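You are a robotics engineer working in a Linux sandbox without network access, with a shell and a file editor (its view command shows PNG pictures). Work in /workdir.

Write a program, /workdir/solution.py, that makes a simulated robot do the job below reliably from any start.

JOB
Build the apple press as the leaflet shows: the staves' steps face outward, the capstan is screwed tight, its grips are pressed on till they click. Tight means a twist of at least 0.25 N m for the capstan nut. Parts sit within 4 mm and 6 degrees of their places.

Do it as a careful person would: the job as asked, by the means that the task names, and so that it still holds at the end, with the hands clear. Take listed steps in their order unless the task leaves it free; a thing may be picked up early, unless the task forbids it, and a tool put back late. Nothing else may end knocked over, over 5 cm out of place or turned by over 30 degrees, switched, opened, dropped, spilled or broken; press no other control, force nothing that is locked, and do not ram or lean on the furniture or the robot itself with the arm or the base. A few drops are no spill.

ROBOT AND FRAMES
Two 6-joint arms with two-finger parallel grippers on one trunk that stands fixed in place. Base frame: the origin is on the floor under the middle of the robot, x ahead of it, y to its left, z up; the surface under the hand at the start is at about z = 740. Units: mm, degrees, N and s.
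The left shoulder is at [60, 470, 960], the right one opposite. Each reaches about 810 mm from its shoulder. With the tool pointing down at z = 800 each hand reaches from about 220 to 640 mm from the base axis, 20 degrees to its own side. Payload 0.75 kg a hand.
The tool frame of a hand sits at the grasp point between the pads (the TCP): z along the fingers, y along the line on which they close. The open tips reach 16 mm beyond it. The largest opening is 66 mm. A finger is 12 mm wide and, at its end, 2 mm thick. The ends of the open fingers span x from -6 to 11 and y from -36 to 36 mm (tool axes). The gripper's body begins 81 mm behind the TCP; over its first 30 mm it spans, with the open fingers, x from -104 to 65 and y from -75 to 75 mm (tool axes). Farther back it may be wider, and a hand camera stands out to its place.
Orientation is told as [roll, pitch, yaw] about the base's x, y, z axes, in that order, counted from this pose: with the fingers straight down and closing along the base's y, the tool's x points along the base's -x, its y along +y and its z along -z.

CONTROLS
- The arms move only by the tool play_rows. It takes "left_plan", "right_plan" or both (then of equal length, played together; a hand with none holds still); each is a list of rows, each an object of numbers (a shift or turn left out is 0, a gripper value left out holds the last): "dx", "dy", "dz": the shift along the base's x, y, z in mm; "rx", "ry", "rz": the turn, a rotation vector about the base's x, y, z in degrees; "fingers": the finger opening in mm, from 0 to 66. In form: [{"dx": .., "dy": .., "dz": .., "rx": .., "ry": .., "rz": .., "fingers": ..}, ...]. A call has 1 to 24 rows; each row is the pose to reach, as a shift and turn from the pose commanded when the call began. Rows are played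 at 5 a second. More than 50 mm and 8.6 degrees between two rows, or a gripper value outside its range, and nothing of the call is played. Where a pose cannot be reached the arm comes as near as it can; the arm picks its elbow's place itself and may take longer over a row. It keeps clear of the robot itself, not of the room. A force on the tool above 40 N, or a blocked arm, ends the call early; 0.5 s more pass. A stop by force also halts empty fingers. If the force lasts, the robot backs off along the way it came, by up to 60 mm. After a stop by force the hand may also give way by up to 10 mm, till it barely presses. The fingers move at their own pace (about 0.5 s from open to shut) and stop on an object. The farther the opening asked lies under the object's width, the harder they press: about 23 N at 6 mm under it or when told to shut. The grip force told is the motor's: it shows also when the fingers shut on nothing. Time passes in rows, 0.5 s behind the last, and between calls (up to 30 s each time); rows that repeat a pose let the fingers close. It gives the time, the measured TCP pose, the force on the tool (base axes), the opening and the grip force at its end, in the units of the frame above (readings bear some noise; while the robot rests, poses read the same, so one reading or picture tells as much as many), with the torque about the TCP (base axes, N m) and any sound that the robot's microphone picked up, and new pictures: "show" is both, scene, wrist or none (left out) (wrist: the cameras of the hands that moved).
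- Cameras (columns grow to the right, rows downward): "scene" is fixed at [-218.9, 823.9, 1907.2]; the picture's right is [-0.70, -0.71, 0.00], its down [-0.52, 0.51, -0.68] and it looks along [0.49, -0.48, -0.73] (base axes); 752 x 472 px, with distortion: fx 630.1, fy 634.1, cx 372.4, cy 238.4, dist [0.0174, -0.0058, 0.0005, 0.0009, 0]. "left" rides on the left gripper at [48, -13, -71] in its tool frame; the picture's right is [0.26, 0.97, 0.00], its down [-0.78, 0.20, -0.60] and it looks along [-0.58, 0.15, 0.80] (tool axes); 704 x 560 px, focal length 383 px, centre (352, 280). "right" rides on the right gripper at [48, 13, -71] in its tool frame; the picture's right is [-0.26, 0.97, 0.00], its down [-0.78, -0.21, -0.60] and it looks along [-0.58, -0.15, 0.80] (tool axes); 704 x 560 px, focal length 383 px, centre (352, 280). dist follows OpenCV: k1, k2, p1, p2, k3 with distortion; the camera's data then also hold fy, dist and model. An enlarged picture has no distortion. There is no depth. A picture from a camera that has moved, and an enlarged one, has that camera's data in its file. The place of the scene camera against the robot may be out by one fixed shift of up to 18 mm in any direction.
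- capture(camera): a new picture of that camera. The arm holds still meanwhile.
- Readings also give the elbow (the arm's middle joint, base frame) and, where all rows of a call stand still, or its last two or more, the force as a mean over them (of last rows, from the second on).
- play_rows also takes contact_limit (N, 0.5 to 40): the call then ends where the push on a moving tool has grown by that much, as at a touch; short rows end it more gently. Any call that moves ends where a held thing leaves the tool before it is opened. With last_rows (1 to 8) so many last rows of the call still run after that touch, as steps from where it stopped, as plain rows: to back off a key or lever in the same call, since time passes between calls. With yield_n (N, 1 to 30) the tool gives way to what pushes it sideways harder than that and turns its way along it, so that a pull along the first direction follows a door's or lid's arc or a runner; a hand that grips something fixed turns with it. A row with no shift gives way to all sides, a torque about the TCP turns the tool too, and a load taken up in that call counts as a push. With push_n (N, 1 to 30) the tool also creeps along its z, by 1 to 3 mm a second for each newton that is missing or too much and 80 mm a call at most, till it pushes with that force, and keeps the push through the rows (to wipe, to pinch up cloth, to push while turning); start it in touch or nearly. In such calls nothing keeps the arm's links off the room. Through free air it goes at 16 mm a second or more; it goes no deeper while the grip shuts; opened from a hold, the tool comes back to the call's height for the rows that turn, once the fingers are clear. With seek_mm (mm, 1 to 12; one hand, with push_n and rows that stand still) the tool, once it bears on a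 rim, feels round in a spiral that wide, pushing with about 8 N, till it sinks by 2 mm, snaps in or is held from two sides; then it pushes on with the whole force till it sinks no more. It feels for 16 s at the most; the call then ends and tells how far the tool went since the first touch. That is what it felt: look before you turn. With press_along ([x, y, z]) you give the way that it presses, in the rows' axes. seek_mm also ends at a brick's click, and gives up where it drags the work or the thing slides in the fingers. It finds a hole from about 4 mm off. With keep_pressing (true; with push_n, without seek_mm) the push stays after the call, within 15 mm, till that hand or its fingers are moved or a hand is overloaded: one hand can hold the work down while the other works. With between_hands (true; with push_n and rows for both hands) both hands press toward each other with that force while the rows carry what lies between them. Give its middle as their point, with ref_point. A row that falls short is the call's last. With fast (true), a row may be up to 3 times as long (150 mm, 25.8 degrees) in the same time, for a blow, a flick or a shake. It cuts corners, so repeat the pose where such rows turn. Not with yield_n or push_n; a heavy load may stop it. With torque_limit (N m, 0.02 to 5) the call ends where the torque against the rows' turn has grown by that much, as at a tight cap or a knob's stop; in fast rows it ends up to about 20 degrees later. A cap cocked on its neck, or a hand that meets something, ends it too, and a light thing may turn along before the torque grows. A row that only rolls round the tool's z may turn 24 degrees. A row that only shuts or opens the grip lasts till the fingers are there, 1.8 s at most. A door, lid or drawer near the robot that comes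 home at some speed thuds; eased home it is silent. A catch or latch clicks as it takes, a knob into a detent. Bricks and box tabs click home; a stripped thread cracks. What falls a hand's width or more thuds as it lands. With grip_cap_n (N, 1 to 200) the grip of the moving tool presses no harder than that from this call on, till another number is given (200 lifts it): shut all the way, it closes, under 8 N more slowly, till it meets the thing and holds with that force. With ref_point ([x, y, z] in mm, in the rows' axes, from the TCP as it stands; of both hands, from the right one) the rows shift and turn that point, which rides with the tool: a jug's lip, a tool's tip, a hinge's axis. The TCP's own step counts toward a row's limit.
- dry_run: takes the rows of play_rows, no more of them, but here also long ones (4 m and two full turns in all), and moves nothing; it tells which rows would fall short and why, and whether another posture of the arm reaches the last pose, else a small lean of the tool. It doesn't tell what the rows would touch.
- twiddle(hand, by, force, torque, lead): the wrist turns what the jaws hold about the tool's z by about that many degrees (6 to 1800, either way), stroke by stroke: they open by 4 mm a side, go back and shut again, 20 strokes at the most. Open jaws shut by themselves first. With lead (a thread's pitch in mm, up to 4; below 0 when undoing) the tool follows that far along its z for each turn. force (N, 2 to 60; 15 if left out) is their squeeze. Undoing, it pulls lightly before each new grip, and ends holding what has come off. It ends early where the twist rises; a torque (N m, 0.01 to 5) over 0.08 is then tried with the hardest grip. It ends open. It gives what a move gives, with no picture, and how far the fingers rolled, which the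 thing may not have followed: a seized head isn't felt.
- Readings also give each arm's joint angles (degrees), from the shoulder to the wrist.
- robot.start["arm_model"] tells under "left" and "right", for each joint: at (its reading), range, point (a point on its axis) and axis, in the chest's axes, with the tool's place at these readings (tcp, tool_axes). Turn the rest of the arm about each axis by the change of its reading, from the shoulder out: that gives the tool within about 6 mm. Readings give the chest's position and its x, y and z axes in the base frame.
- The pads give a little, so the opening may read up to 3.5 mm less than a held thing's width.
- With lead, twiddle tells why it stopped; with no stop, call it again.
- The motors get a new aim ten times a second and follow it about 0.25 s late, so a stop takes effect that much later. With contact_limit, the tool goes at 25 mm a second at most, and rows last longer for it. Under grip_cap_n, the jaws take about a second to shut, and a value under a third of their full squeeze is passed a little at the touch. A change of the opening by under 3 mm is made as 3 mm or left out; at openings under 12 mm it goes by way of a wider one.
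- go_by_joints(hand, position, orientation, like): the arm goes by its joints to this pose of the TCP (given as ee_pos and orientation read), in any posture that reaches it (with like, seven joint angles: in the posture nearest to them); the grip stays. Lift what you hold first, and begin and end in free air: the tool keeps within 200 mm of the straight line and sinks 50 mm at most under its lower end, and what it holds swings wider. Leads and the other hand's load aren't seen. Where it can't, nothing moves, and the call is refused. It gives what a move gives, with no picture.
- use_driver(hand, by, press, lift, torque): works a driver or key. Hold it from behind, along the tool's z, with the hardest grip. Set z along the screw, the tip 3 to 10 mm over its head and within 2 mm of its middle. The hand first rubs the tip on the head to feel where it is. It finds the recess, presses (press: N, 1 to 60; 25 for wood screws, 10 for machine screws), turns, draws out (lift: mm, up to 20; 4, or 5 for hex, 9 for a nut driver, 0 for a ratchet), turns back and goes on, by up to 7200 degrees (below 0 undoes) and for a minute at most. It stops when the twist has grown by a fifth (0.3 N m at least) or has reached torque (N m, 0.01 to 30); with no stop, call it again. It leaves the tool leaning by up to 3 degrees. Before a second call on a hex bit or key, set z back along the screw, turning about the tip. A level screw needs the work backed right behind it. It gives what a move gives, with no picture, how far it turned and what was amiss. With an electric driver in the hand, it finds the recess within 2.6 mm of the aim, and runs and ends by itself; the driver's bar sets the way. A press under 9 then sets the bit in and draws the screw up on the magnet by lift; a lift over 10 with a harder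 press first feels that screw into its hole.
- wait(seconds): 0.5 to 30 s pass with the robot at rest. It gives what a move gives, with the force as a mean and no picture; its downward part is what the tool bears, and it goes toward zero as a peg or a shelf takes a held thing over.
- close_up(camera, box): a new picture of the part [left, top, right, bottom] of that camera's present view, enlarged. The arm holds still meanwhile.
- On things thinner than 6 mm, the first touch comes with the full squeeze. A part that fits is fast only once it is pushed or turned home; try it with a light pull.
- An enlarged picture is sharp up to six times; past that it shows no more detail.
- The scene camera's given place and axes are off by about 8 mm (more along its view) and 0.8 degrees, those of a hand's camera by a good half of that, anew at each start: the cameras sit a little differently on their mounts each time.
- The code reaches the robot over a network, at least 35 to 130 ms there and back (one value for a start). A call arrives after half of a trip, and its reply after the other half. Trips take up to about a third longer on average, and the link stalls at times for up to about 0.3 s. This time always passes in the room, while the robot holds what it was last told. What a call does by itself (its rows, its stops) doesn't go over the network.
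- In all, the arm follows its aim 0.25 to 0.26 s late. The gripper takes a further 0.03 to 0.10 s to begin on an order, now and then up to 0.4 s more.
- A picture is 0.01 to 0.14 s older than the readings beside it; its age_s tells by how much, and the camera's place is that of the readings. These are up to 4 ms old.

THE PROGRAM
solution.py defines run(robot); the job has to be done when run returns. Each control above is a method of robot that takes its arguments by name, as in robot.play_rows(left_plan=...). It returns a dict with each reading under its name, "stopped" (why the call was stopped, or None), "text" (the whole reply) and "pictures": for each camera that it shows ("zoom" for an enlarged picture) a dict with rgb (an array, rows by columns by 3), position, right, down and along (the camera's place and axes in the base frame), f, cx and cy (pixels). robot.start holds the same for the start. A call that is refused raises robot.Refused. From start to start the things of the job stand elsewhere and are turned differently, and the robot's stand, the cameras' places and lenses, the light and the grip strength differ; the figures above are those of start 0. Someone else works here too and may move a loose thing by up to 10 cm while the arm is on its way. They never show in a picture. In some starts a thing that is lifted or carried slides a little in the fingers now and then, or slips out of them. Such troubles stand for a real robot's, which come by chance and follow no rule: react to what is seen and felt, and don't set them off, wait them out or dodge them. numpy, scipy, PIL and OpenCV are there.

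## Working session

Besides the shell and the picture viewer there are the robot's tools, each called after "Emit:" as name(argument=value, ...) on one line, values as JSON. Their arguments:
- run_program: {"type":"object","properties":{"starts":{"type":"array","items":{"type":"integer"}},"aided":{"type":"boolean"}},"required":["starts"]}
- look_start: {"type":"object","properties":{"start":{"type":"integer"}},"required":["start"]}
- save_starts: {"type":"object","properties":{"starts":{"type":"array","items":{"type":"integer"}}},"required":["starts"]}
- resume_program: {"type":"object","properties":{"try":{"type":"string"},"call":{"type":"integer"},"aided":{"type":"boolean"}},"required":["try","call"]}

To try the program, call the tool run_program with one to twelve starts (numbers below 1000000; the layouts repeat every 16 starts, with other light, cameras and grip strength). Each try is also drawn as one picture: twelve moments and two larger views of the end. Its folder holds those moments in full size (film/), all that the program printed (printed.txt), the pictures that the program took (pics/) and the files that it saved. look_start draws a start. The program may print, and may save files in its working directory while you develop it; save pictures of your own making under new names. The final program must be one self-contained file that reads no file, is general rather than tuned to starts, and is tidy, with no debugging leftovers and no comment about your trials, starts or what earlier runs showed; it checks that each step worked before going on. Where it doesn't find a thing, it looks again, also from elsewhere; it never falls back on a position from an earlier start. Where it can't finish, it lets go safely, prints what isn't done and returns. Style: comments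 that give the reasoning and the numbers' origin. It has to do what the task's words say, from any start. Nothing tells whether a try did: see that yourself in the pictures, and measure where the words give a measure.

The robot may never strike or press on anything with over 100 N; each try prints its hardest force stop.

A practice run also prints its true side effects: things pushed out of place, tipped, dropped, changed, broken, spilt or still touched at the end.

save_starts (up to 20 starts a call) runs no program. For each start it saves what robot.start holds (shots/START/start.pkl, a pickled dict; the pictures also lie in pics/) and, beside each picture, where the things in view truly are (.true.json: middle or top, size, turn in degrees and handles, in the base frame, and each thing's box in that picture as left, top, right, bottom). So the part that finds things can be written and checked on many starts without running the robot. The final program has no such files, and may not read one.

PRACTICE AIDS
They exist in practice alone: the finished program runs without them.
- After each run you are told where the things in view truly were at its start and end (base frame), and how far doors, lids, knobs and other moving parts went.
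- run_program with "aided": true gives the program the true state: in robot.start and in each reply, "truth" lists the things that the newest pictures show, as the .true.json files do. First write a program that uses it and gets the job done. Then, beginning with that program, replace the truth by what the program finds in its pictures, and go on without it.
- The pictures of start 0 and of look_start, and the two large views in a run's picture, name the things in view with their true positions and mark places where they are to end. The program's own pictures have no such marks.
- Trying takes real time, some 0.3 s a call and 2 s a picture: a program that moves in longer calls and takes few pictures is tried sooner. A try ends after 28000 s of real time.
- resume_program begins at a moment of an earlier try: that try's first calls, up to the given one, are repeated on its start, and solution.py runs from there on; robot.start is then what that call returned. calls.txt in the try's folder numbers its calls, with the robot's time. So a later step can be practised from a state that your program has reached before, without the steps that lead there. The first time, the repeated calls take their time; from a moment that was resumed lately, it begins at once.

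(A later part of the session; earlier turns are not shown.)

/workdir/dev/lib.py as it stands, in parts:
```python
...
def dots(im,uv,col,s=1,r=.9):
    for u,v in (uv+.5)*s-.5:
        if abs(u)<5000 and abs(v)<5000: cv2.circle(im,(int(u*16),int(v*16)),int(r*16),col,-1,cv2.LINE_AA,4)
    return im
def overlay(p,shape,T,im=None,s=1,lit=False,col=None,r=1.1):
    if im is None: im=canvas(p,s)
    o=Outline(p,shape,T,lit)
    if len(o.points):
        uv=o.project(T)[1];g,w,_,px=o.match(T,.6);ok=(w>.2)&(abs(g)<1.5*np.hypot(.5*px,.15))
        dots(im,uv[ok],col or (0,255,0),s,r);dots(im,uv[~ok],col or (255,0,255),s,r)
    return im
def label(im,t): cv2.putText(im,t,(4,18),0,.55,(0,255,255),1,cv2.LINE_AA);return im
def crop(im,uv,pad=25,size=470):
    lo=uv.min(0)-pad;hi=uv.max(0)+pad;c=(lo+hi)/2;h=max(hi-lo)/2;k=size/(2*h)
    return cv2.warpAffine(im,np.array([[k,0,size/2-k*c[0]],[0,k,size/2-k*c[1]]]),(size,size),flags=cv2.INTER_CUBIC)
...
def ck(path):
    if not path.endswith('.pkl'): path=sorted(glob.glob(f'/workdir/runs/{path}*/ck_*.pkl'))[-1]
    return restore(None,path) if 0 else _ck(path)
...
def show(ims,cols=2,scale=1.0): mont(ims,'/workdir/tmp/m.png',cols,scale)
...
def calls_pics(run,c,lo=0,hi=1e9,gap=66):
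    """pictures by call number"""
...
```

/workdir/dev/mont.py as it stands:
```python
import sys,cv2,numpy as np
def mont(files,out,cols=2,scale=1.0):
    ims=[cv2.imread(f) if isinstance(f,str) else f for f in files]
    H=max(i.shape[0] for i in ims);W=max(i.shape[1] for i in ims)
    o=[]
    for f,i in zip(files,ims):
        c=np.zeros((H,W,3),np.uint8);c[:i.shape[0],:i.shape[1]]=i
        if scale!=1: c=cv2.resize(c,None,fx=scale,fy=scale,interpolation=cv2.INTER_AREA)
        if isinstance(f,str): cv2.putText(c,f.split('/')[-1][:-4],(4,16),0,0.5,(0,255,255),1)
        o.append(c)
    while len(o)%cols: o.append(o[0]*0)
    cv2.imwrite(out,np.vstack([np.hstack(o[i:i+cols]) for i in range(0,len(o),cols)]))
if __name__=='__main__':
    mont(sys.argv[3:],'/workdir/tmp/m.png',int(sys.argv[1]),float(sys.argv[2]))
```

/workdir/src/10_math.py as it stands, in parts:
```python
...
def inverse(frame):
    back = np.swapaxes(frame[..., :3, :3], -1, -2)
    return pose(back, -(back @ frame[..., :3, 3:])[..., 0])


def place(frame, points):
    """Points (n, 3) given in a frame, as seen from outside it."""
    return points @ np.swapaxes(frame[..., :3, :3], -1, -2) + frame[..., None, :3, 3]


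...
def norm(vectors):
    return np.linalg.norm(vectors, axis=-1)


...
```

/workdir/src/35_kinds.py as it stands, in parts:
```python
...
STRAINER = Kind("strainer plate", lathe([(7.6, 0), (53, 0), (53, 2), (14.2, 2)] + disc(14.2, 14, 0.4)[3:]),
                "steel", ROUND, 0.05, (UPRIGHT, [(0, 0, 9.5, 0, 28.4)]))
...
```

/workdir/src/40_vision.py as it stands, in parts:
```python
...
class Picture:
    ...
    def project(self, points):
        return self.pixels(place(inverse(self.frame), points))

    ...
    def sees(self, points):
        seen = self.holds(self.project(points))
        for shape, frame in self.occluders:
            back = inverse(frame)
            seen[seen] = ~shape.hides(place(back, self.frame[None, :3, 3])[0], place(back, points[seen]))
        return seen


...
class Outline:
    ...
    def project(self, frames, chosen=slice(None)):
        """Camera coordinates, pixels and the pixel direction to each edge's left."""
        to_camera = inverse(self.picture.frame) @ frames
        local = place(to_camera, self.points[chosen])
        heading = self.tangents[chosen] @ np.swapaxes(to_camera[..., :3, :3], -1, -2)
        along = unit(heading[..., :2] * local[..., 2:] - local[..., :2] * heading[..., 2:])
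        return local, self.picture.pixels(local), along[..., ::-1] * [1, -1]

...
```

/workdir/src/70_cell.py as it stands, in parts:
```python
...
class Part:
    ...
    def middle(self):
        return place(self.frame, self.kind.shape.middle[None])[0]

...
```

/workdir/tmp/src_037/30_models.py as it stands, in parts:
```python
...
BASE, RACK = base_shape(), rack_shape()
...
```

```bash
cd /workdir; N=50 W=190 dev/sm 040_start63
```

```text
#### 040_start63
== #0 t=0 cpu=1 look over the table (22)
    observe changed [('pressing board', [388.0, -113.0, 739.0]), ('strainer plate', [380.0, 151.0, 736.0]), ('basket hoop', [653.0, 462.0, 736.0]), ('capstan nut', [583.0, -319.0, 738.0]), (
== #70 t=191 cpu=23 put the strainer plate on the spindle (20)
  #87 play_rows stopped in row 5 (left hand): the held thing left the tool; the commanded pose is now the measured one []
Trying to put the strainer plate on the spindle: the left arm was stopped: stopped in row 5 (left hand): the held thing left the tool; the commanded pose is now the measured one.
checkpoint 87 trouble
  #88 go_by_joints None ['heard: thud, thud']
== #89 t=255 cpu=24 put the strainer plate on the spindle (20)
  #89 SEARCH strainer plate (110, 220) [526. 104. 935.]
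     plaus 0.33  0.35/479 3 [728. 192. 802.] [-0.89  0.    0.45]
     plaus 0.32  0.44/265 3 [ 315. -182.  787.] [-0.78  0.   -0.63]
  #151 SEARCHED False False False cpu 47
  #151 SEARCH strainer plate (110, 300, 1000) [526. 104. 935.]
     plaus 0.42  0.38/524 3 [742.  52. 806.] [-0.95  0.    0.3 ]
     plaus 0.43  0.38/524 3 [742.  52. 807.] [-0.95  0.    0.3 ]
     plaus 0.34  0.30/461 3 [742.  58. 805.] [-0.95 -0.    0.3 ]
     plaus 0.38  0.33/820 5 [739.  76. 807.] [-0.95 -0.    0.3 ]
     plaus 0.41  0.35/862 5 [738.  75. 807.] [-0.96  0.    0.29]
     plaus 0.41  0.35/479 3 [738.  20. 808.] [-0.93 -0.    0.38]
     plaus 0.41  0.38/441 3 [741.   2. 796.] [-0.93  0.    0.37]
     plaus 0.36  0.30/741 5 [737.  57. 810.] [-0.95  0.    0.31]
     plaus 0.28  0.23/745 5 [741.  52. 808.] [-0.95  0.    0.32]
     plaus 0.29  0.31/482 3 [717. 182. 801.] [-0.8  0.   0.6]
     plaus 0.32  0.33/476 3 [716. 188. 803.] [-0.8 -0.   0.6]
     plaus 0.37  0.33/844 5 [736. 136. 807.] [-0.95  0.    0.3 ]
     plaus 0.27  0.32/750 5 [726. 130. 813.] [-0.92 -0.    0.4 ]
     plaus 0.39  0.38/530 3 [ 747. -108.  838.] [-0.96 -0.   -0.29]
     plaus 0.40  0.34/496 3 [ 748. -105.  836.] [-0.95 -0.   -0.31]
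     plaus 0.46  0.41/597 3 [753. -90. 815.] [-0.95 -0.   -0.31]
  #255 SEARCHED False False False cpu 87
Trying to put the strainer plate on the spindle: the strainer plate isn't to be found.
checkpoint 255 trouble
== #255 t=803 cpu=87 put the strainer plate on the spindle (20)
  #255 SEARCH strainer plate (110, 300, 1000) [0.]
     plaus 0.40  0.37/446 3 [728. 194. 804.] [-0.91 -0.    0.41]
     plaus 0.40  0.43/462 3 [731. 199. 790.] [-0.92 -0.    0.4 ]
     plaus 0.52  0.46/443 3 [724. 186. 807.] [-0.92 -0.    0.4 ]
     plaus 0.37  0.33/630 5 [736. 147. 826.] [-0.97 -0.    0.23]
     plaus 0.38  0.32/982 5 [738. 195. 810.] [-0.97  0.   -0.23]
     plaus 0.28  0.22/675 5 [730. 196. 836.] [-0.97 -0.    0.23]
     plaus 0.35  0.42/337 3 [737.  84. 802.] [-0.9   0.    0.44]
     plaus 0.44  0.44/254 3 [727. 101. 808.] [-0.91  0.    0.41]
     plaus 0.39  0.39/257 3 [727.  99. 806.] [-0.91  0.    0.41]
     plaus 0.44  0.41/418 5 [716. 100. 905.] [-0.65  0.    0.76]
     plaus 0.46  0.42/477 5 [714. 116. 906.] [-0.65 -0.    0.76]
     plaus 0.34  0.34/456 5 [719. 106. 901.] [-0.67  0.    0.74]
  #310 SEARCHED True [714.1 115.6 906. ] [-0.65 -0.    0.76] cpu 110
  #310 SHOVE strainer plate [719. 116. 911.] ('left', np.float64(20.9), array([ -0., -43.]), 'stave')
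  #343 SEARCH strainer plate (110, 220) [719.  73. 911.]
     plaus 0.41  0.35/344 3 [744. -19. 810.] [-0.94 -0.    0.34]
```

```bash
cd /workdir && N=24 W=150 dev/sm 040_start48 040_start51 040_start53 040_start56 040_start57 040_start59 040_start60
```

```text
#### 040_start48
== #0 t=0 cpu=1 look over the table (22)
    observe changed [('pressing board', [386.0, -162.0, 737.0]), ('strainer plate', [294.0, 217.0, 737.0]), ('basket hoop', [532.0, 462.0, 738.0]), ('
== #138 t=399 cpu=30 put the spacer block on the spindle (17)
  #138 plan spacer block right RELAY>[283.  -1.] [0. 0. 1.] 3.2 w 52 at [ 554. -270.  739.] lean 10/10
== #179 t=504 cpu=35 put the thrust collar on the spindle (16)
  #179 plan thrust collar right RELAY>[274.   5.] [0. 0. 1.] 6.4 w 38 at [ 507. -109.  739.] lean 0/0
== #449 t=1144 cpu=68 screw the capstan nut tight (5)
    #553 wind False
    #570 wind True
== #599 t=1508 cpu=74 press the grip on till it clicks (4)
  #608 play_rows None ['heard: snap']
== #609 t=1541 cpu=74 put a grip on the capstan (3)
  #609 plan capstan grip right RELAY>[300. -70.] [-1.  -0.3  0. ] 4.0 w 40 at [432. -25. 751.] lean 20/5
== #649 t=1652 cpu=81 press the grip on till it clicks (3)
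  #656 play_rows None ['heard: snap']
== #657 t=1673 cpu=81 try the nut with the grips on (2)
    #664 wind True
== #666 t=1696 cpu=81 centre the basket (1)
The press is built.
END left 0 calls 670 cpu 82 MB 417
#### 040_start51
== #0 t=0 cpu=1 look over the table (22)
    observe changed [('pressing board', [510.0, -54.0, 741.0]), ('strainer plate', [350.0, -44.0, 739.0]), ('basket hoop', [567.0, 416.0, 740.0]), ('c
== #130 t=359 cpu=28 put the spacer block on the spindle (17)
  #130 plan spacer block right RELAY>[292.   4.] [0. 0. 1.] 3.2 w 52 at [ 543. -261.  741.] lean 10/10
== #413 t=1011 cpu=63 screw the capstan nut tight (5)
    #518 wind False
    #542 wind True
== #567 t=1382 cpu=68 press the grip on till it clicks (4)
  #577 play_rows None ['heard: snap']
== #603 t=1476 cpu=70 press the grip on till it clicks (3)
  #613 play_rows None ['heard: snap']
== #614 t=1508 cpu=70 try the nut with the grips on (2)
    #629 wind True
== #631 t=1542 cpu=70 centre the basket (1)
The press is built.
END left 0 calls 635 cpu 71 MB 415
#### 040_start53
== #0 t=0 cpu=1 look over the table (22)
    observe changed [('pressing board', [439.0, -496.0, 738.0]), ('strainer plate', [390.0, -90.0, 738.0]), ('basket hoop', [682.0, 231.0, 738.0]), ('
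== #185 t=500 cpu=33 stand a stave in a slot (15)
  #185 plan stave left RELAY>[518. 455.] [0. 0. 1.] 5.8 w 11 at [484. 293. 746.] lean 0/0
== #238 t=629 cpu=42 stand a stave in a slot (14)
  #238 plan stave left RELAY>[368. -85.] [0. 0. 1.] 3.8 w 11 at [438. 212. 746.] lean 30/30
== #315 t=834 cpu=53 stand a stave in a slot (12)
  #315 plan stave left RELAY>[368. -85.] [0. 0. 1.] 3.8 w 40 at [392. 212. 746.] lean 30/30
== #358 t=943 cpu=60 stand a stave in a slot (11)
Trying to stand a stave in a slot: the stave doesn't go in.
checkpoint 439 trouble
== #469 t=1180 cpu=68 stand a stave in a slot (10)
Trying to stand a stave in a slot: things round the stave aren't where they were.
checkpoint 474 trouble
== #474 t=1194 cpu=69 stand a stave in a slot (10)
  #474 SEARCH stave (110, 220) [484. 213. 798.]
     plaus 0.87  0.82/389 3 [483. 212. 766.] [ 0. -1.  0.]
     plaus 0.86  0.81/390 3 [483. 212. 766.] [ 0.   -1.    0.01]
     plaus 0.87  0.82/390 3 [483. 212. 766.] [ 0.   -1.    0.01]
  #483 SEARCHED True [483.2 212.4 765.9] [ 0.   -1.    0.01] cpu 76
Trying to stand a stave in a slot: things round the stave aren't where they were.
checkpoint 486 trouble
== #508 t=1283 cpu=80 stand a stave in a slot (9)
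Trying to stand a stave in a slot: the stave doesn't sit in its place.
#### 040_start56
== #0 t=0 cpu=1 look over the table (22)
    observe changed [('pressing board', [419.0, -438.0, 739.0]), ('strainer plate', [387.0, -230.0, 738.0]), ('basket hoop', [607.0, 284.0, 738.0]), (
== #68 t=200 cpu=22 bring the parts within reach (21)
  #68 SHOVE capstan grip [ 652. -154.  751.] ('right', np.float64(7.4), array([  -0., -118.]), 'stave')
  #104 SEARCH capstan grip (110, 220) [ 652. -272.  751.]
     plaus 0.56  0.50/575 3 [ 620. -254.  749.] [-1.   -0.    0.03]
     plaus 0.57  0.51/573 3 [ 620. -254.  748.] [-1.   -0.    0.03]
     plaus 0.58  0.52/573 3 [ 620. -254.  749.] [-1.   -0.    0.03]
  #113 SEARCHED True [ 620.3 -254.3  748.5] [-1.   -0.    0.03] cpu 32
== #225 t=607 cpu=42 stand a stave in a slot (15)
  #225 plan stave right RELAY>[ 376. -238.] [0. 0. 1.] 4.4 w 11 at [351. 117. 744.] lean 30/30
== #312 t=825 cpu=56 stand a stave in a slot (12)
  #312 plan stave left RELAY>[ 376. -178.] [0. 0. 1.] 4.3 w 11 at [441. 198. 744.] lean 60/60
== #376 t=986 cpu=64 stand a stave in a slot (11)
  #376 plan stave left RELAY>[ 376. -178.] [0. 0. 1.] 5.1 w 11 at [395. 198. 744.] lean 40/40
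== #535 t=1401 cpu=85 screw the capstan nut tight (5)
    #650 wind False
    #661 wind True
== #686 t=1777 cpu=92 press the grip on till it clicks (4)
  #693 play_rows None ['heard: snap']
== #694 t=1800 cpu=92 put a grip on the capstan (3)
  #694 plan capstan grip right RELAY>[ 443. -612.] [-0.7 -0.7  0. ] 4.3 w 40 at [ 620. -254.  749.] lean 40/5
== #735 t=1895 cpu=97 press the grip on till it clicks (3)
  #744 play_rows None ['heard: snap']
#### 040_start57
== #0 t=0 cpu=1 look over the table (22)
    observe changed [('pressing board', [440.0, -137.0, 739.0]), ('strainer plate', [456.0, 14.0, 736.0]), ('basket hoop', [697.0, 499.0, 740.0]), ('c
== #62 t=178 cpu=22 bring the parts within reach (21)
  #62 SHOVE capstan nut [672.  80. 756.] ('left', np.float64(10.3), array([-30., -72.]), 'stave')
  #62 SHOVE capstan grip [598.  57. 753.] ('left', np.float64(5.9), array([-30., -72.]), 'stave')
  #95 SEARCH capstan grip (110, 220) [568. -15. 753.]
     plaus 0.81  0.75/542 3 [549.   5. 751.] [-1.   -0.    0.03]
     plaus 0.81  0.75/542 3 [549.   5. 751.] [-1.   -0.    0.03]
  #109 SEARCHED True [548.6   4.6 750.7] [-1.   -0.    0.03] cpu 32
  #109 SHOVE capstan nut [672.  80. 756.] ('left', np.float64(9.5), array([-55., -55.]), 'stave')
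  #139 SEARCH capstan nut (110, 220) [617.  25. 756.]
     plaus 0.80  0.74/957 3 [635.  50. 740.] [0. 0. 1.]
  #149 SEARCHED True [635.5  49.7 739.6] [0. 0. 1.] cpu 40
  #149 SHOVE capstan nut [635.  50. 757.] ('left', np.float64(6.8), array([-30., -30.]), 'stave')
  #177 SEARCH capstan nut (110, 220) [605.  19. 757.]
     plaus 0.77  0.71/1026 3 [615.  30. 740.] [0. 0. 1.]
     plaus 0.77  0.71/1027 3 [615.  30. 740.] [0. 0. 1.]
  #191 SEARCHED True [614.9  29.8 739.5] [0. 0. 1.] cpu 48
  #191 plan capstan nut left RELAY>[445. 650.] [0. 0. 1.] 8.0 w 30 at [615.  30. 740.] lean 40/40
== #292 t=838 cpu=64 put the spacer block on the spindle (17)
  #292 plan spacer block right RELAY>[341.   6.] [0. 0. 1.] 3.4 w 52 at [ 638. -331.  740.] lean 20/20
== #545 t=1436 cpu=95 put the hoop on the staves (7)
  #556 play_rows stopped in row 9 (left hand): the held thing left the tool; the commanded pose is now the measured one []
Trying to put the hoop on the staves: the left arm was stopped: stopped in row 9 (left hand): the held thing left the tool; the commanded pose is now 
#### 040_start59
== #0 t=0 cpu=1 look over the table (22)
    observe changed [('pressing board', [717.0, -361.0, 739.0]), ('strainer plate', [345.0, -262.0, 737.0]), ('basket hoop', [687.0, 354.0, 739.0]), (
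== #64 t=180 cpu=22 bring the parts within reach (21)
  #64 SHOVE thrust collar [633.  44. 744.] ('left', np.float64(8.4), array([-83., -83.]), 'stave')
  #95 SEARCH thrust collar (110, 220) [550. -39. 744.]
     plaus 0.66  0.60/378 3 [559. -35. 739.] [-0.  0.  1.]
  #107 SEARCHED True [558.7 -34.9 739.4] [-0.  0.  1.] cpu 32
== #390 t=1016 cpu=71 put the hoop on the staves (7)
Trying to put the hoop on the staves: the basket hoop has moved.
checkpoint 395 trouble
== #396 t=1030 cpu=72 put the hoop on the staves (7)
    observe changed [('capstan nut', [557.0, -94.0, 740.0]), ('capstan grip', [573.0, -240.0, 751.0]), ('capstan grip', [465.0, -336.0, 751.0]), ('bas
Trying to put the hoop on the staves: things round the basket hoop aren't where they were.
checkpoint 401 trouble
== #452 t=1160 cpu=78 screw the capstan nut tight (5)
    #551 wind False
    #568 wind True
== #595 t=1521 cpu=84 press the grip on till it clicks (4)
  #602 play_rows None ['heard: snap']
== #603 t=1550 cpu=84 put a grip on the capstan (3)
  #603 plan capstan grip right RELAY>[359.   7.] [-1.  0.  0.] 4.1 w 40 at [ 573. -240.  751.] lean 15/15
solution.py:2745: RuntimeWarning: invalid value encountered in arccos
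  print('  #%d plan' % s.robot.n, p.part.kind.name, p.arm.hand, 'final' if p.final else 'RELAY>%s %s' % (p.goal[:2, 3].round(), p.goal[2, :3].round(1)
== #652 t=1680 cpu=91 press the grip on till it clicks (3)
#### 040_start60
== #0 t=0 cpu=1 look over the table (22)
    observe changed [('pressing board', [377.0, -373.0, 740.0]), ('strainer plate', [383.0, -17.0, 737.0]), ('basket hoop', [603.0, 413.0, 738.0]), ('
== #145 t=423 cpu=30 put the spacer block on the spindle (17)
Trying to put the spacer block on the spindle: things round the spacer block aren't where they were.
checkpoint 152 trouble
== #153 t=450 cpu=31 put the spacer block on the spindle (17)
  #153 SEARCH spacer block (110, 220) [ 580. -342.  752.]
     plaus 0.83  0.77/607 3 [ 510. -320.  740.] [-0. -0.  1.]
     plaus 0.83  0.77/607 3 [ 510. -320.  740.] [-0. -0.  1.]
  #163 SEARCHED True [ 510.4 -320.   740.3] [-0. -0.  1.] cpu 34
== #219 t=606 cpu=37 stand a stave in a slot (15)
Trying to stand a stave in a slot: the left arm finds no free way.
checkpoint 230 trouble
== #262 t=715 cpu=51 stand a stave in a slot (14)
  #262 plan stave left RELAY>[366. -95.] [0. 0. 1.] 4.1 w 11 at [482. 262. 745.] lean 30/30
== #497 t=1287 cpu=81 screw the capstan nut tight (5)
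  #604 play_rows stopped in row 4 (left hand): the force on the tool passed its limit at 40 N (the readings are from after the stop); the commanded po
    #604 wind False
    #615 wind True
== #645 t=1669 cpu=87 press the grip on till it clicks (4)
  #656 play_rows None ['heard: snap']
== #657 t=1705 cpu=88 put a grip on the capstan (3)
  #657 plan capstan grip right RELAY>[322. -11.] [-0.7  0.7  0. ] 4.4 w 40 at [577. -99. 750.] lean 45/0
== #703 t=1833 cpu=94 press the grip on till it clicks (3)
```

```bash
cd /workdir && grep -v '^ *$' runs/040_start63/printed.txt | sed -n '/^== #70/,/^== #89/p' | cut -c1-200; cat dev/tr.py; sed -n 80,92p runs/040_start63/calls.txt | cut -c1-200; dev/x tr.py 040_start63 'strainer plate' 70 100
```

```text
== #70 t=191 cpu=23 bring the parts within reach (21)
checkpoint 70 
== #70 t=191 cpu=23 put the strainer plate on the spindle (20)
  #70 plan strainer plate left final 1.6 w 28 at [380. 151. 736.] lean 40/40
     fit measure strainer plate 0.79/180 [-0.8 -1.5  1.5] [0.1 0.1 0. ]
     fit approach strainer plate 0.77/157 [-0.4  0.   0.5] [ 0. -0.  0.]
    #85 taken gap 28.1
  #87 play_rows stopped in row 5 (left hand): the held thing left the tool; the commanded pose is now the measured one []
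Trying to put the strainer plate on the spindle: the left arm was stopped: stopped in row 5 (left hand): the held thing left the tool; the commanded pose is now the measured one.
checkpoint 87 trouble
  #88 go_by_joints None ['heard: thud, thud']
== #89 t=255 cpu=24 put the strainer plate on the spindle (20)
"""dev/x tr.py run name [lo hi]: true track of a thing, printed where it changes"""
from lib import *
run,name=sys.argv[1:3]; lo,hi=(map(int,sys.argv[3:5]) if len(sys.argv)>3 else (0,9999))
last=set()
for e in undump(f'/workdir/runs/{run}/log.pkl'):
    if not lo<=e['n']<=hi: continue
    for t in e['r'].get('truth',[]) or []:
        if name in t['name']:
            k=(tuple(np.round(t['centre']).astype(int).tolist()),round(t['yaw']),round(t.get('tilt',0)))
            if not any(norm(np.subtract(k[0],o[0]))<1.5 and abs(k[1]-o[1])<3 and abs(k[2]-o[2])<2 for o in last): print(e['n'],e['name'],k); last.add(k)
80 235.2 s play_rows
81 237.2 s play_rows
82 238.8 s play_rows
83 240.3 s play_rows
84 241.9 s play_rows
85 246.0 s play_rows
86 251.4 s play_rows
87 253.2 s play_rows
88 254.0 s go_by_joints
89 255.2 s play_rows
90 259.8 s play_rows
91 259.8 s capture
92 265.3 s play_rows
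70 capture ((387, 144, 747), -79, 0)
85 play_rows ((384, 143, 815), -90, 44)
86 play_rows ((504, 80, 927), -100, 53)
87 play_rows ((206, 172, 571), 130, 52)
88 go_by_joints ((401, 213, 32), -179, 141)
89 play_rows ((414, 193, 7), 150, 180)
```

View /workdir/runs/040_start63/film.png

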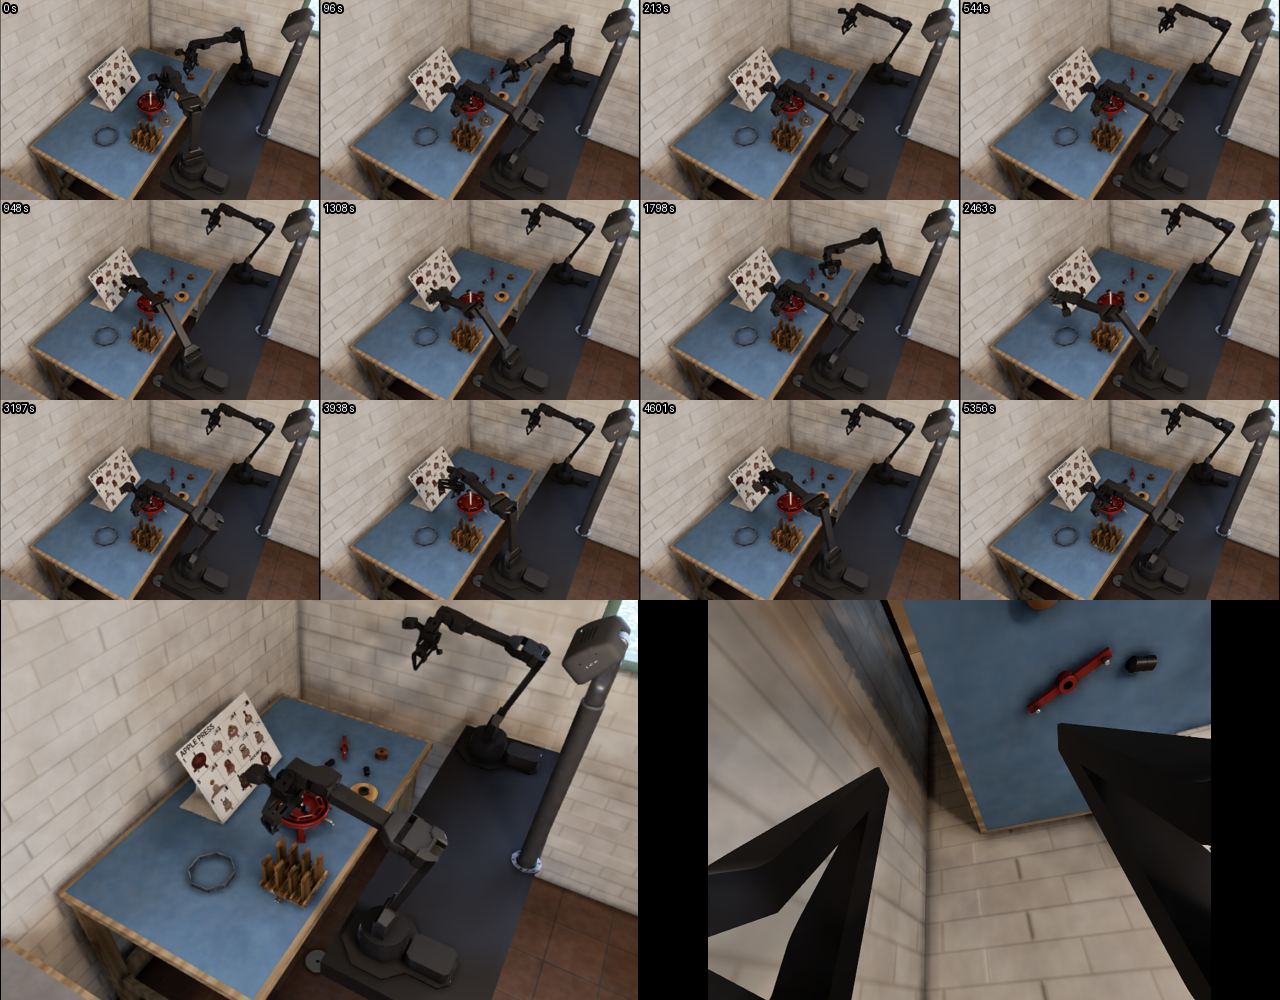

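```bash
cd /workdir && cat src/30_* src/35_*
```

```text
# ---------------------------------------------------------------- the things of the job
# Sizes were measured by laying these shapes over enlarged pictures. Each part's origin
# is the middle of its underside as it sits in the finished press.

BOWL_FLOOR = 52.0  # above the table
SPINDLE_TOP = 119.0  # this and the next above the bowl's floor
SLOT_TOP = 18.0
SLOT_RADIUS = 65.9
STAVE_STEP, STAVE_TOP = 89.0, 105.0
BAR_TOP, PIN_TOP, PIN_RADIUS = 18.3, 34.0, 60.1  # on the capstan nut
GRIP_TOP = 40.2
RACK_TOP = 19.0


def disc(radius, height, bevel=0.8, bore=7.6):
    """Profile of a ring with bevelled outer edges."""
    return [(bore, 0), (radius - bevel, 0), (radius, bevel), (radius, height - bevel),
            (radius - bevel, height), (bore, height), (bore, 0)]


def base_shape():
    """The press base, from the floor of its bowl: a rim, two eight-sided walls with the slots between, the spindle."""
    def in_corner(points):
        bearing = wrap(np.arctan2(points[:, 1], points[:, 0]), 45 * DEG)
        return (abs(np.sin(bearing)) * norm(points[:, :2]) > 17) & (abs(norm(points[:, :2]) - 69) < 9)

    bowl = lathe([(0, -10), (98.6, -10), (98.6, 15), (97.6, 16), (91.6, 16), (91.6, 0), (0, 0)], 64, 12)
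    outer = lathe([(77, 0), (77, SLOT_TOP), (73.6, SLOT_TOP), (71.8, 16), (71.8, 0)], 8, 7)
    inner = lathe([(60, 0), (60, 16), (58.4, SLOT_TOP), (55.8, SLOT_TOP), (55.8, 0)], 8, 7)
    spindle = lathe([(6.9, 0), (6.9, SPINDLE_TOP - 5), (5, SPINDLE_TOP), (0, SPINDLE_TOP)], 32, 7)
    foot = box(60, 122, -12, 12, -BOWL_FLOOR, -40) + box(60, 97, -9, 9, -40, -10)
    spout = box(-136, -95, -7, 7, -37, -2)
    return ((bowl + outer + inner).without_edges(lambda points: in_corner(points) | (points[:, 2] < 14))
            + spindle + (foot.around(3) + spout).without_edges())


def rack_shape():
    """A plate with four grooves along y, and two tabs that bolt it down."""
    groove = box(6.6, 13.5, -73, 73, 6, RACK_TOP).around(2)
    plate = box(-85, 85, -75, 75, 0, 6) + box(-13, 13, -101, 101, 0, 5).without_edges()
    return sum((groove.moved(shift(x)) for x in (-69, -23, 23, 69)), plate)


def stave_shape():
    """A stave; its step faces along x."""
    return stack([(-5.5, outside, -20, 20, height) for outside, height in
                  ((5.5, 0), (5.5, STAVE_STEP), (1.5, STAVE_STEP), (1.5, 101), (-1.5, STAVE_TOP))], 3.0)


def nut_shape():
    """The capstan nut; its bar lies along x."""
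    pin = lathe([(4, BAR_TOP), (4, PIN_TOP - 0.8), (3.2, PIN_TOP), (0, PIN_TOP)], 24, 2.0).moved(shift(PIN_RADIUS))
    bar = box(10, 72.6, -8.1, 8.1, 10, BAR_TOP - 0.2).without_edges(lambda points: points[:, 0] < 16)
    return lathe(disc(14.8, 22, 0.5, 7.4)) + (bar + pin).around(2)


def grip_shape():
    """A grip with its hole down and its tapered, closed end up."""
    return lathe([(0, 17), (4.2, 17), (4.2, 1.3), (5.5, 0), (11.3, 0), (12, 0.7), (11.9, 16.5), (12.8, 33),
                  (12, 35), (7, GRIP_TOP), (0, GRIP_TOP)], 32, 2.0)


def finger_shape():
    """The finger on the tool's +y side with the jaws shut, in tool axes."""
    return stack([(-19, 19, 8, 24, -81), (-20, 20, 7, 24, -66), (-25, 27, 5.5, 25, -59), (-24.5, 29.5, 4.5, 25, -50),
                  (-20, 19.5, 4, 21.5, -36), (-5, 7.5, 0, 2.3, 16)])


def palm_shape(hand):
    """The rest of a hand: the jaws' rail, the motor and wrist, the camera, and the box on its back."""
    lens = box(-9, 9, -9, 9, -19, -1).moved(camera_mount(hand))
    back = box(-23, 23, -22, 22, -13, 13).moved(shift(-81, 0, -118) @ turn(1, 25 * DEG))
    return (box(-20, 20, -75, 75, -102, -79) + box(-28, 28, -28, 28, -215, -102) + lens + back
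            + box(-60, -28, -20, 20, -140, -118) + box(20, 52, -18, 18, -100, -84))


def camera_mount(hand):
    """The camera's stated place: 50 mm off the tool's axis, 14.8 degrees round it, tipped in by 36.6."""
    return (turn(2, (-14.8 if hand == "left" else 14.8) * DEG) @ shift(50, 0, -71)
            @ turn(1, -36.6 * DEG) @ turn(2, 90 * DEG))


BASE, RACK = base_shape(), rack_shape()
RACK_PLACES = np.array([shift(x, y, 6) for x in (-69, -23, 23, 69) for y in (-40, 40)])
FINGERS = (finger_shape(), finger_shape().mirrored())


# ---------------------------------------------------------------- kinds of parts

TOOL_DOWN = np.diag([-1.0, 1, -1, 1])
ROUND = 24  # a round part counts as having this many like sides
LEANS = np.arange(-70, 71, 10) * DEG
UPRIGHT = np.eye(4)
MAP_STEP = 3.0
TIP = np.array([1.25, 0, 16])  # between the fingers' ends, in tool axes
PAD = TIP - [0, 0, 4]


class Kind:
    """A kind of part: how it looks, how it may lie and where it may then be pinched.

    Each way of lying, the usual one first, is the part's pose on a table and a list of
    pinches. A pinch is (x, y, z) of the point between the pads, the bearing in degrees of
    the line on which they close, counted from y, and the part's width there.
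    """

    def __init__(self, name, shape, paint, sides, mass, *ways):
        self.name, self.shape, self.paint, self.sides, self.mass, self.ways = name, shape, paint, sides, mass, ways
        self.rests = np.array([rest for rest, _ in ways])
        self.likes = turn(2, np.arange(sides) * 2 * np.pi / sides)
        self.points, self.normals = shape.surface(5.0)
        self.skin = KDTree(shape.surface(1.5)[0])
        # Half turns about its middle leave it in much the same space. Those that don't leave it looking the same are its flips.
        self.halves = shift(*shape.middle) @ np.array([turn(axis, np.pi) for axis in range(3)]) @ shift(*-shape.middle)
        self.reversible = self.skin.query(place(self.halves[0], self.points))[0].max() < 1.5
        self.flips = np.r_[[UPRIGHT], self.halves[:0 if self.reversible else 3 if sides == 1 else 1]]

    def plain(self, frame):
        """Of the poses in which the part looks just the same, the one that is most like its ways of lying."""
        if self.reversible and frame[2, 2] < 0:
            frame = frame @ self.halves[0]
        if self.sides == ROUND:
            return frame @ turn(2, np.arctan2(-frame[2, 1], -frame[2, 0]))
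        return frame @ self.likes[(self.rests[:, 2, :3] @ (frame[2, :3] @ self.likes[:, :3, :3]).T).max(0).argmax()]

    def astray(self, frame, places):
        """How far the part lies at its worst from each of some places; a round part's spin doesn't count."""
        marks = self.points if self.sides < ROUND else self.shape.middle + np.outer([-1, 1], UP) * self.shape.radius
        return norm(place(frame, marks) - place(places, marks)).max(-1)

    def is_level(self, frame):
        return angle_between(self.rests[:, 2, :3], frame[2, :3]).min() < 3 * DEG

    def levelled(self, frame, height):
        """The most like pose in which the part lies on a level floor."""
        rest = self.rests[angle_between(self.rests[:, 2, :3], frame[2, :3]).argmin()]
        level = turn(2, yaw_of(frame @ inverse(rest))) @ rest
        return shift(*((frame - level) @ np.r_[self.shape.middle, 1])[:2], height) @ level

    @cached_property
    def grasps(self):
        """Tool poses in the part's frame, each pinch leaning by steps about its line; the widths; and a cost for the risky ones.

        A leaning finger bites with its lower corner, so that it reaches about 5 mm under the pinch at any lean.
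        A heavy part that is held far from its middle may sag in the fingers, or more easily swing about their closing line.
        """
        corner, middle = shift(3 * np.clip(LEANS / (20 * DEG), -1, 1)), self.shape.middle[None]
        frames, widths, costs = [], [], []
        for rest, pinches in self.ways:
            for x, y, z, bearing, width in pinches:
                pinch = inverse(rest) @ shift(x, y, z) @ turn(2, bearing * DEG)
                frames.append(pinch @ TOOL_DOWN @ turn(1, LEANS) @ corner @ shift(*-PAD))
                widths.append(width)
                costs.append(0.6 * (rest is not self.ways[0][0]) + (self.mass * place(inverse(pinch), middle)[0]) ** 2 @ [0.16, 0.04, 0])
        return np.concatenate(frames), np.repeat(widths, len(LEANS)), np.repeat(costs - min(costs), len(LEANS))

    @cached_property
    def footprints(self):
        """Per way of lying, the height of its upper side and its pattern from above at each yaw."""
        result = []
        for rest in self.rests:
            upper = place(rest, self.points[self.normals @ rest[2, :3] > 0.5])
            period = 2 * np.pi / self.sides if rest[2, 2] > 0.9 else 2 * np.pi
            yaws = np.arange(0, period, 8 / self.shape.radius if period > 0.3 else 1)
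            result.append((np.median(upper[:, 2]), [(frame, self.pattern(frame)) for frame in turn(2, yaws) @ rest]))
        return result

    def pattern(self, frame):
        """A filter that gives the mean over the part, less half the mean over a band around it."""
        half = int(self.shape.radius / MAP_STEP) + 5
        fine = np.zeros((4 * (2 * half + 1),) * 2, np.uint8)
        for face in place(frame, self.shape.faces)[..., 1::-1]:
            cv2.fillConvexPoly(fine, np.round(4 * (face / MAP_STEP + half) + 1.5).astype(np.int32), 1)
        distance = cv2.distanceTransform(1 - fine, cv2.DIST_L2, 3) * MAP_STEP / 4
        inside, band = distance == 0, (distance > 4) & (distance < 11)
        return 16 * cv2.resize(inside / inside.sum() - 0.5 * band / band.sum(), None, fx=0.25, fy=0.25,
                               interpolation=cv2.INTER_AREA)


def lying(height, middle, tip=90):
    """A part tipped over about y, with a point of its axis at a height above the origin."""
    return shift(z=height) @ turn(1, tip * DEG) @ shift(z=-middle)


STRAINER = Kind("strainer plate", lathe([(7.6, 0), (53, 0), (53, 2), (14.2, 2)] + disc(14.2, 14, 0.4)[3:]),
                "steel", ROUND, 0.05, (UPRIGHT, [(0, 0, 9.5, 0, 28.4)]))
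BOARD = Kind("pressing board", lathe(disc(53, 16)[:5] + [(20, 16)] + disc(20, 28)[3:]),
             "pale wood", ROUND, 0.1, (UPRIGHT, [(0, 0, 23.5, 0, 40)]))
SPACER = Kind("spacer block", lathe(disc(26, 26)), "dark wood", ROUND, 0.04,
              (UPRIGHT, [(0, 0, 14, 0, 52)]), (lying(26, 13), [(0, 0, 24, 0, 52)]))
COLLAR = Kind("thrust collar", lathe(disc(19, 9)), "brass", ROUND, 0.04, (UPRIGHT, [(0, 0, 7.3, 0, 38)]))
STAVE = Kind("stave", stave_shape(), "dark wood", 1, 0.03,
             (UPRIGHT, [(x, y, z, bearing, width) for x, z, width in ((-2, 96.5, 7), (0, 80, 11))
                        for y in (-11, 0, 11) for bearing in (90, 270)]
              + [(x, 0, z, bearing, 40) for x, z in ((-2, 96), (0, 80)) for bearing in (0, 180)]),
             *[(lying(height, 52) @ turn(2, roll * DEG), [(x, 0, z, bearing, width) for x in along for bearing in (0, 180)])
               for height, along, z, width, rolls in ((5.5, (-34, 0, 24, 40), 7.3, 40, (0, 180)), (20, (-34, 0, 26), 30, 11, (90, 270)))
               for roll in rolls])
HOOP = Kind("basket hoop", lathe([(69.3, 0), (72.5, 0), (72.5, 16), (69.3, 16), (68.3, 15), (68.3, 1), (69.3, 0)], 8),
            "iron", 8, 0.08, (UPRIGHT, [(70.4, y, 12, bearing, 4.2) for y in (-14, 0, 14) for bearing in (90, 270)]))
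NUT = Kind("capstan nut", nut_shape(), "red", 2, 0.08,
           (UPRIGHT, [(0, 0, 14, bearing, 29.6) for bearing in (-25, -12, 0, 12, 25)]
            + [(x, 0, 12, 0, 16.2) for x in (26, 40)]
            + [(PIN_RADIUS, 0, 27.5, side * bearing, 8) for bearing in range(60, 121, 15) for side in (1, -1)]),
           (lying(14.8, 11) @ turn(2, 90 * DEG), [(16, y, 14.8, 0, 8) for y in (-PIN_RADIUS, PIN_RADIUS)]))
GRIP = Kind("capstan grip", grip_shape(), "black", ROUND, 0.015,
            (lying(12.4, 20, 88), [(5, 0, 12, 0, 25), (0, 0, 13, 90, 40)]), (UPRIGHT, [(0, 0, 26, 0, 25)]))
FULL_RACK = Kind("stave rack", sum((STAVE.shape.moved(frame) for frame in RACK_PLACES), RACK), "any wood", 1, 0, (UPRIGHT, []))
PAINT_OF = {BASE: "red", **{kind.shape: kind.paint for kind in (STRAINER, HOOP, COLLAR, NUT, GRIP)}}  # all else is wooden
```

```bash
cd /workdir && cat dev/lib.py | head -70; ls runs/040_start63/pics | head -50 | tr '\n' ' '
```

```text
import sys,glob,pickle,time
sys.path.insert(0,'/workdir/dev')
for _f in sorted(glob.glob('/workdir/src/*.py')): exec(compile(open(_f).read(),_f,'exec'))
from mont import mont
np.set_printoptions(precision=2,suppress=True,linewidth=200)
def canvas(p,s=1,gamma=.7):
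    im=(255*(p.image.rgb[...,::-1]/255.)**gamma).astype(np.uint8)
    return cv2.resize(im,None,fx=s,fy=s,interpolation=cv2.INTER_CUBIC)
def dots(im,uv,col,s=1,r=.9):
    for u,v in (uv+.5)*s-.5:
        if abs(u)<5000 and abs(v)<5000: cv2.circle(im,(int(u*16),int(v*16)),int(r*16),col,-1,cv2.LINE_AA,4)
    return im
def overlay(p,shape,T,im=None,s=1,lit=False,col=None,r=1.1):
    if im is None: im=canvas(p,s)
    o=Outline(p,shape,T,lit)
    if len(o.points):
        uv=o.project(T)[1];g,w,_,px=o.match(T,.6);ok=(w>.2)&(abs(g)<1.5*np.hypot(.5*px,.15))
        dots(im,uv[ok],col or (0,255,0),s,r);dots(im,uv[~ok],col or (255,0,255),s,r)
    return im
def label(im,t): cv2.putText(im,t,(4,18),0,.55,(0,255,255),1,cv2.LINE_AA);return im
def crop(im,uv,pad=25,size=470):
    lo=uv.min(0)-pad;hi=uv.max(0)+pad;c=(lo+hi)/2;h=max(hi-lo)/2;k=size/(2*h)
    return cv2.warpAffine(im,np.array([[k,0,size/2-k*c[0]],[0,k,size/2-k*c[1]]]),(size,size),flags=cv2.INTER_CUBIC)
class FakeRobot:
    def __init__(s,n): s.start=pickle.load(open(f'/workdir/shots/{n%16}/start.pkl','rb'))
def unpack(shots): return [(h,{**d,'rgb':cv2.imdecode(d['rgb'],1)},*r) for h,d,*r in shots]
def load(run,cls=None):
    D=pickle.load(open(f'/workdir/runs/{run}/data.pkl','rb'));c=(cls or Cell)(FakeRobot(int(run.split('start')[1])))
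    c.calibration.values=D['cal'];c.shots=unpack(D['shots']);return c,D
U=np.array([1,1,1,DEG,DEG,DEG])

exec(compile(open('/workdir/dev/hook.py').read(),'hook','exec'))
def ck(path):
    if not path.endswith('.pkl'): path=sorted(glob.glob(f'/workdir/runs/{path}*/ck_*.pkl'))[-1]
    return restore(None,path) if 0 else _ck(path)
def _ck(path):
    c=undump(path);c.bodies={h:Body(a) for h,a in c.arms.items()}
    if hasattr(c,'remap'): c.remap()
    return c
def show(ims,cols=2,scale=1.0): mont(ims,'/workdir/tmp/m.png',cols,scale)
class Plot:
    def __init__(s,x0,x1,y0,y1,size=480,title=''):
        s.b=(x0,x1,y0,y1);s.n=size;s.im=np.full((size,size,3),255,np.uint8)
        def ticks(a,b):
            st=10**np.floor(np.log10((b-a)/4)); st*=5 if (b-a)/st>20 else 2 if (b-a)/st>10 else 1
            return np.arange(np.ceil(a/st)*st,b,st)
        for x in ticks(x0,x1): cv2.line(s.im,s.px(x,y0),s.px(x,y1),(220,)*3); cv2.putText(s.im,'%g'%x,(s.px(x,y0)[0],size-4),0,.33,(0,0,0))
        for y in ticks(y0,y1): cv2.line(s.im,s.px(x0,y),s.px(x1,y),(220,)*3); cv2.putText(s.im,'%g'%y,(2,s.px(x0,y)[1]),0,.33,(0,0,0))
        cv2.putText(s.im,title,(40,14),0,.45,(0,0,0))
    def px(s,x,y): return (int((x-s.b[0])/(s.b[1]-s.b[0])*s.n),int((s.b[3]-y)/(s.b[3]-s.b[2])*s.n))
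    def dot(s,x,y,col=(0,0,0),r=2): cv2.circle(s.im,s.px(x,y),r,col,-1,cv2.LINE_AA)
import json
def pics(run,c,lo=0,hi=1e9,gap=66):
    out=[]
    for f in sorted(glob.glob(f'/workdir/runs/{run}/pics/*.json')):
        n,h=f.split('/')[-1][:-5].split('_')[:2]
        if h not in HANDS or not lo<=int(n)<=hi or f.endswith('true.json'): continue
        d=json.load(open(f)); d['rgb']=cv2.imread(f[:-4]+'png')[...,::-1].copy(); out.append((int(n),c.picture(h,d,gap)))
    return out
def calls_pics(run,c,lo=0,hi=1e9,gap=66):
    """pictures by call number"""
    caps=[int(l.split()[0]) for l in open(f'/workdir/runs/{run}/calls.txt') if l.split()[-1]=='capture']
    fs=[f for f in sorted(glob.glob(f'/workdir/runs/{run}/pics/*.json'),key=lambda f:int(f.split('/')[-1].split('_')[0])) if not f.endswith('true.json') and not f.split('/')[-1].startswith('000')]
    out=[]
    for n,f in zip(caps,fs):
        if lo<=n<=hi:
            d=json.load(open(f)); d['rgb']=cv2.imread(f[:-4]+'png')[...,::-1].copy(); out.append((n,c.picture(f[:-5].split('_')[-1],d,gap)))
    return out
def relim(c,x0=150,x1=1000,y0=-700,y1=750,s=.6):
    h=c.relief.layers[:,0].reshape(1750,850)/4
000_left.json 000_left.png 000_right.json 000_right.png 000_scene.json 000_scene.png 008_left.json 008_left.png 010_left.json 010_left.png 014_left.json 014_left.png 020_left.json 020_left.png 024_left.json 024_left.png 028_left.json 028_left.png 031_left.json 031_left.png 033_left.json 033_left.png 040_right.json 040_right.png 044_right.json 044_right.png 050_right.json 050_right.png 054_right.json 054_right.png 056_right.json 056_right.png 059_right.json 059_right.png 062_right.json 062_right.png 066_right.json 066_right.png 071_left.json 071_left.png 078_right.json 078_right.png 084_left.json 084_left.png 089_right.json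 089_right.png 093_right.json 093_right.png 1002_right.json 1002_right.png 
```

```bash
cd /workdir && cat > /tmp/e.py <<'E'
from lib import *
c=ck('/workdir/runs/040_start63/ck_0070.pkl')
P=calls_pics('040_start63',c,0,90)
s=[p for p in c.loose if p.kind is STRAINER][0]
print(inverse(c.base)@s.frame)
ims=[]
for n,p in P:
    if p.sees(s.middle[None])[0] and norm(p.eye-s.middle)<400:
        im=overlay(p,BASE,c.base,s=2); im=overlay(p,STRAINER.shape,s.frame,im,s=2)
        sp=place(c.base,BASE.faces[-6:].reshape(-1,3)); dots(im,p.project(sp),(0,255,255),2,2)
        ims.append(label(crop(im,2*p.project(np.r_[place(s.frame,STRAINER.points),sp]),40,420),str(n)))
print(len(ims)); show(ims[-6:],3)
E
dev/x /tmp/e.py
```

```text
[[   1.      0.     -0.   -147.14]
 [  -0.      1.     -0.     46.19]
 [   0.      0.      1.    -54.44]
 [   0.      0.      0.      1.  ]]
4
```

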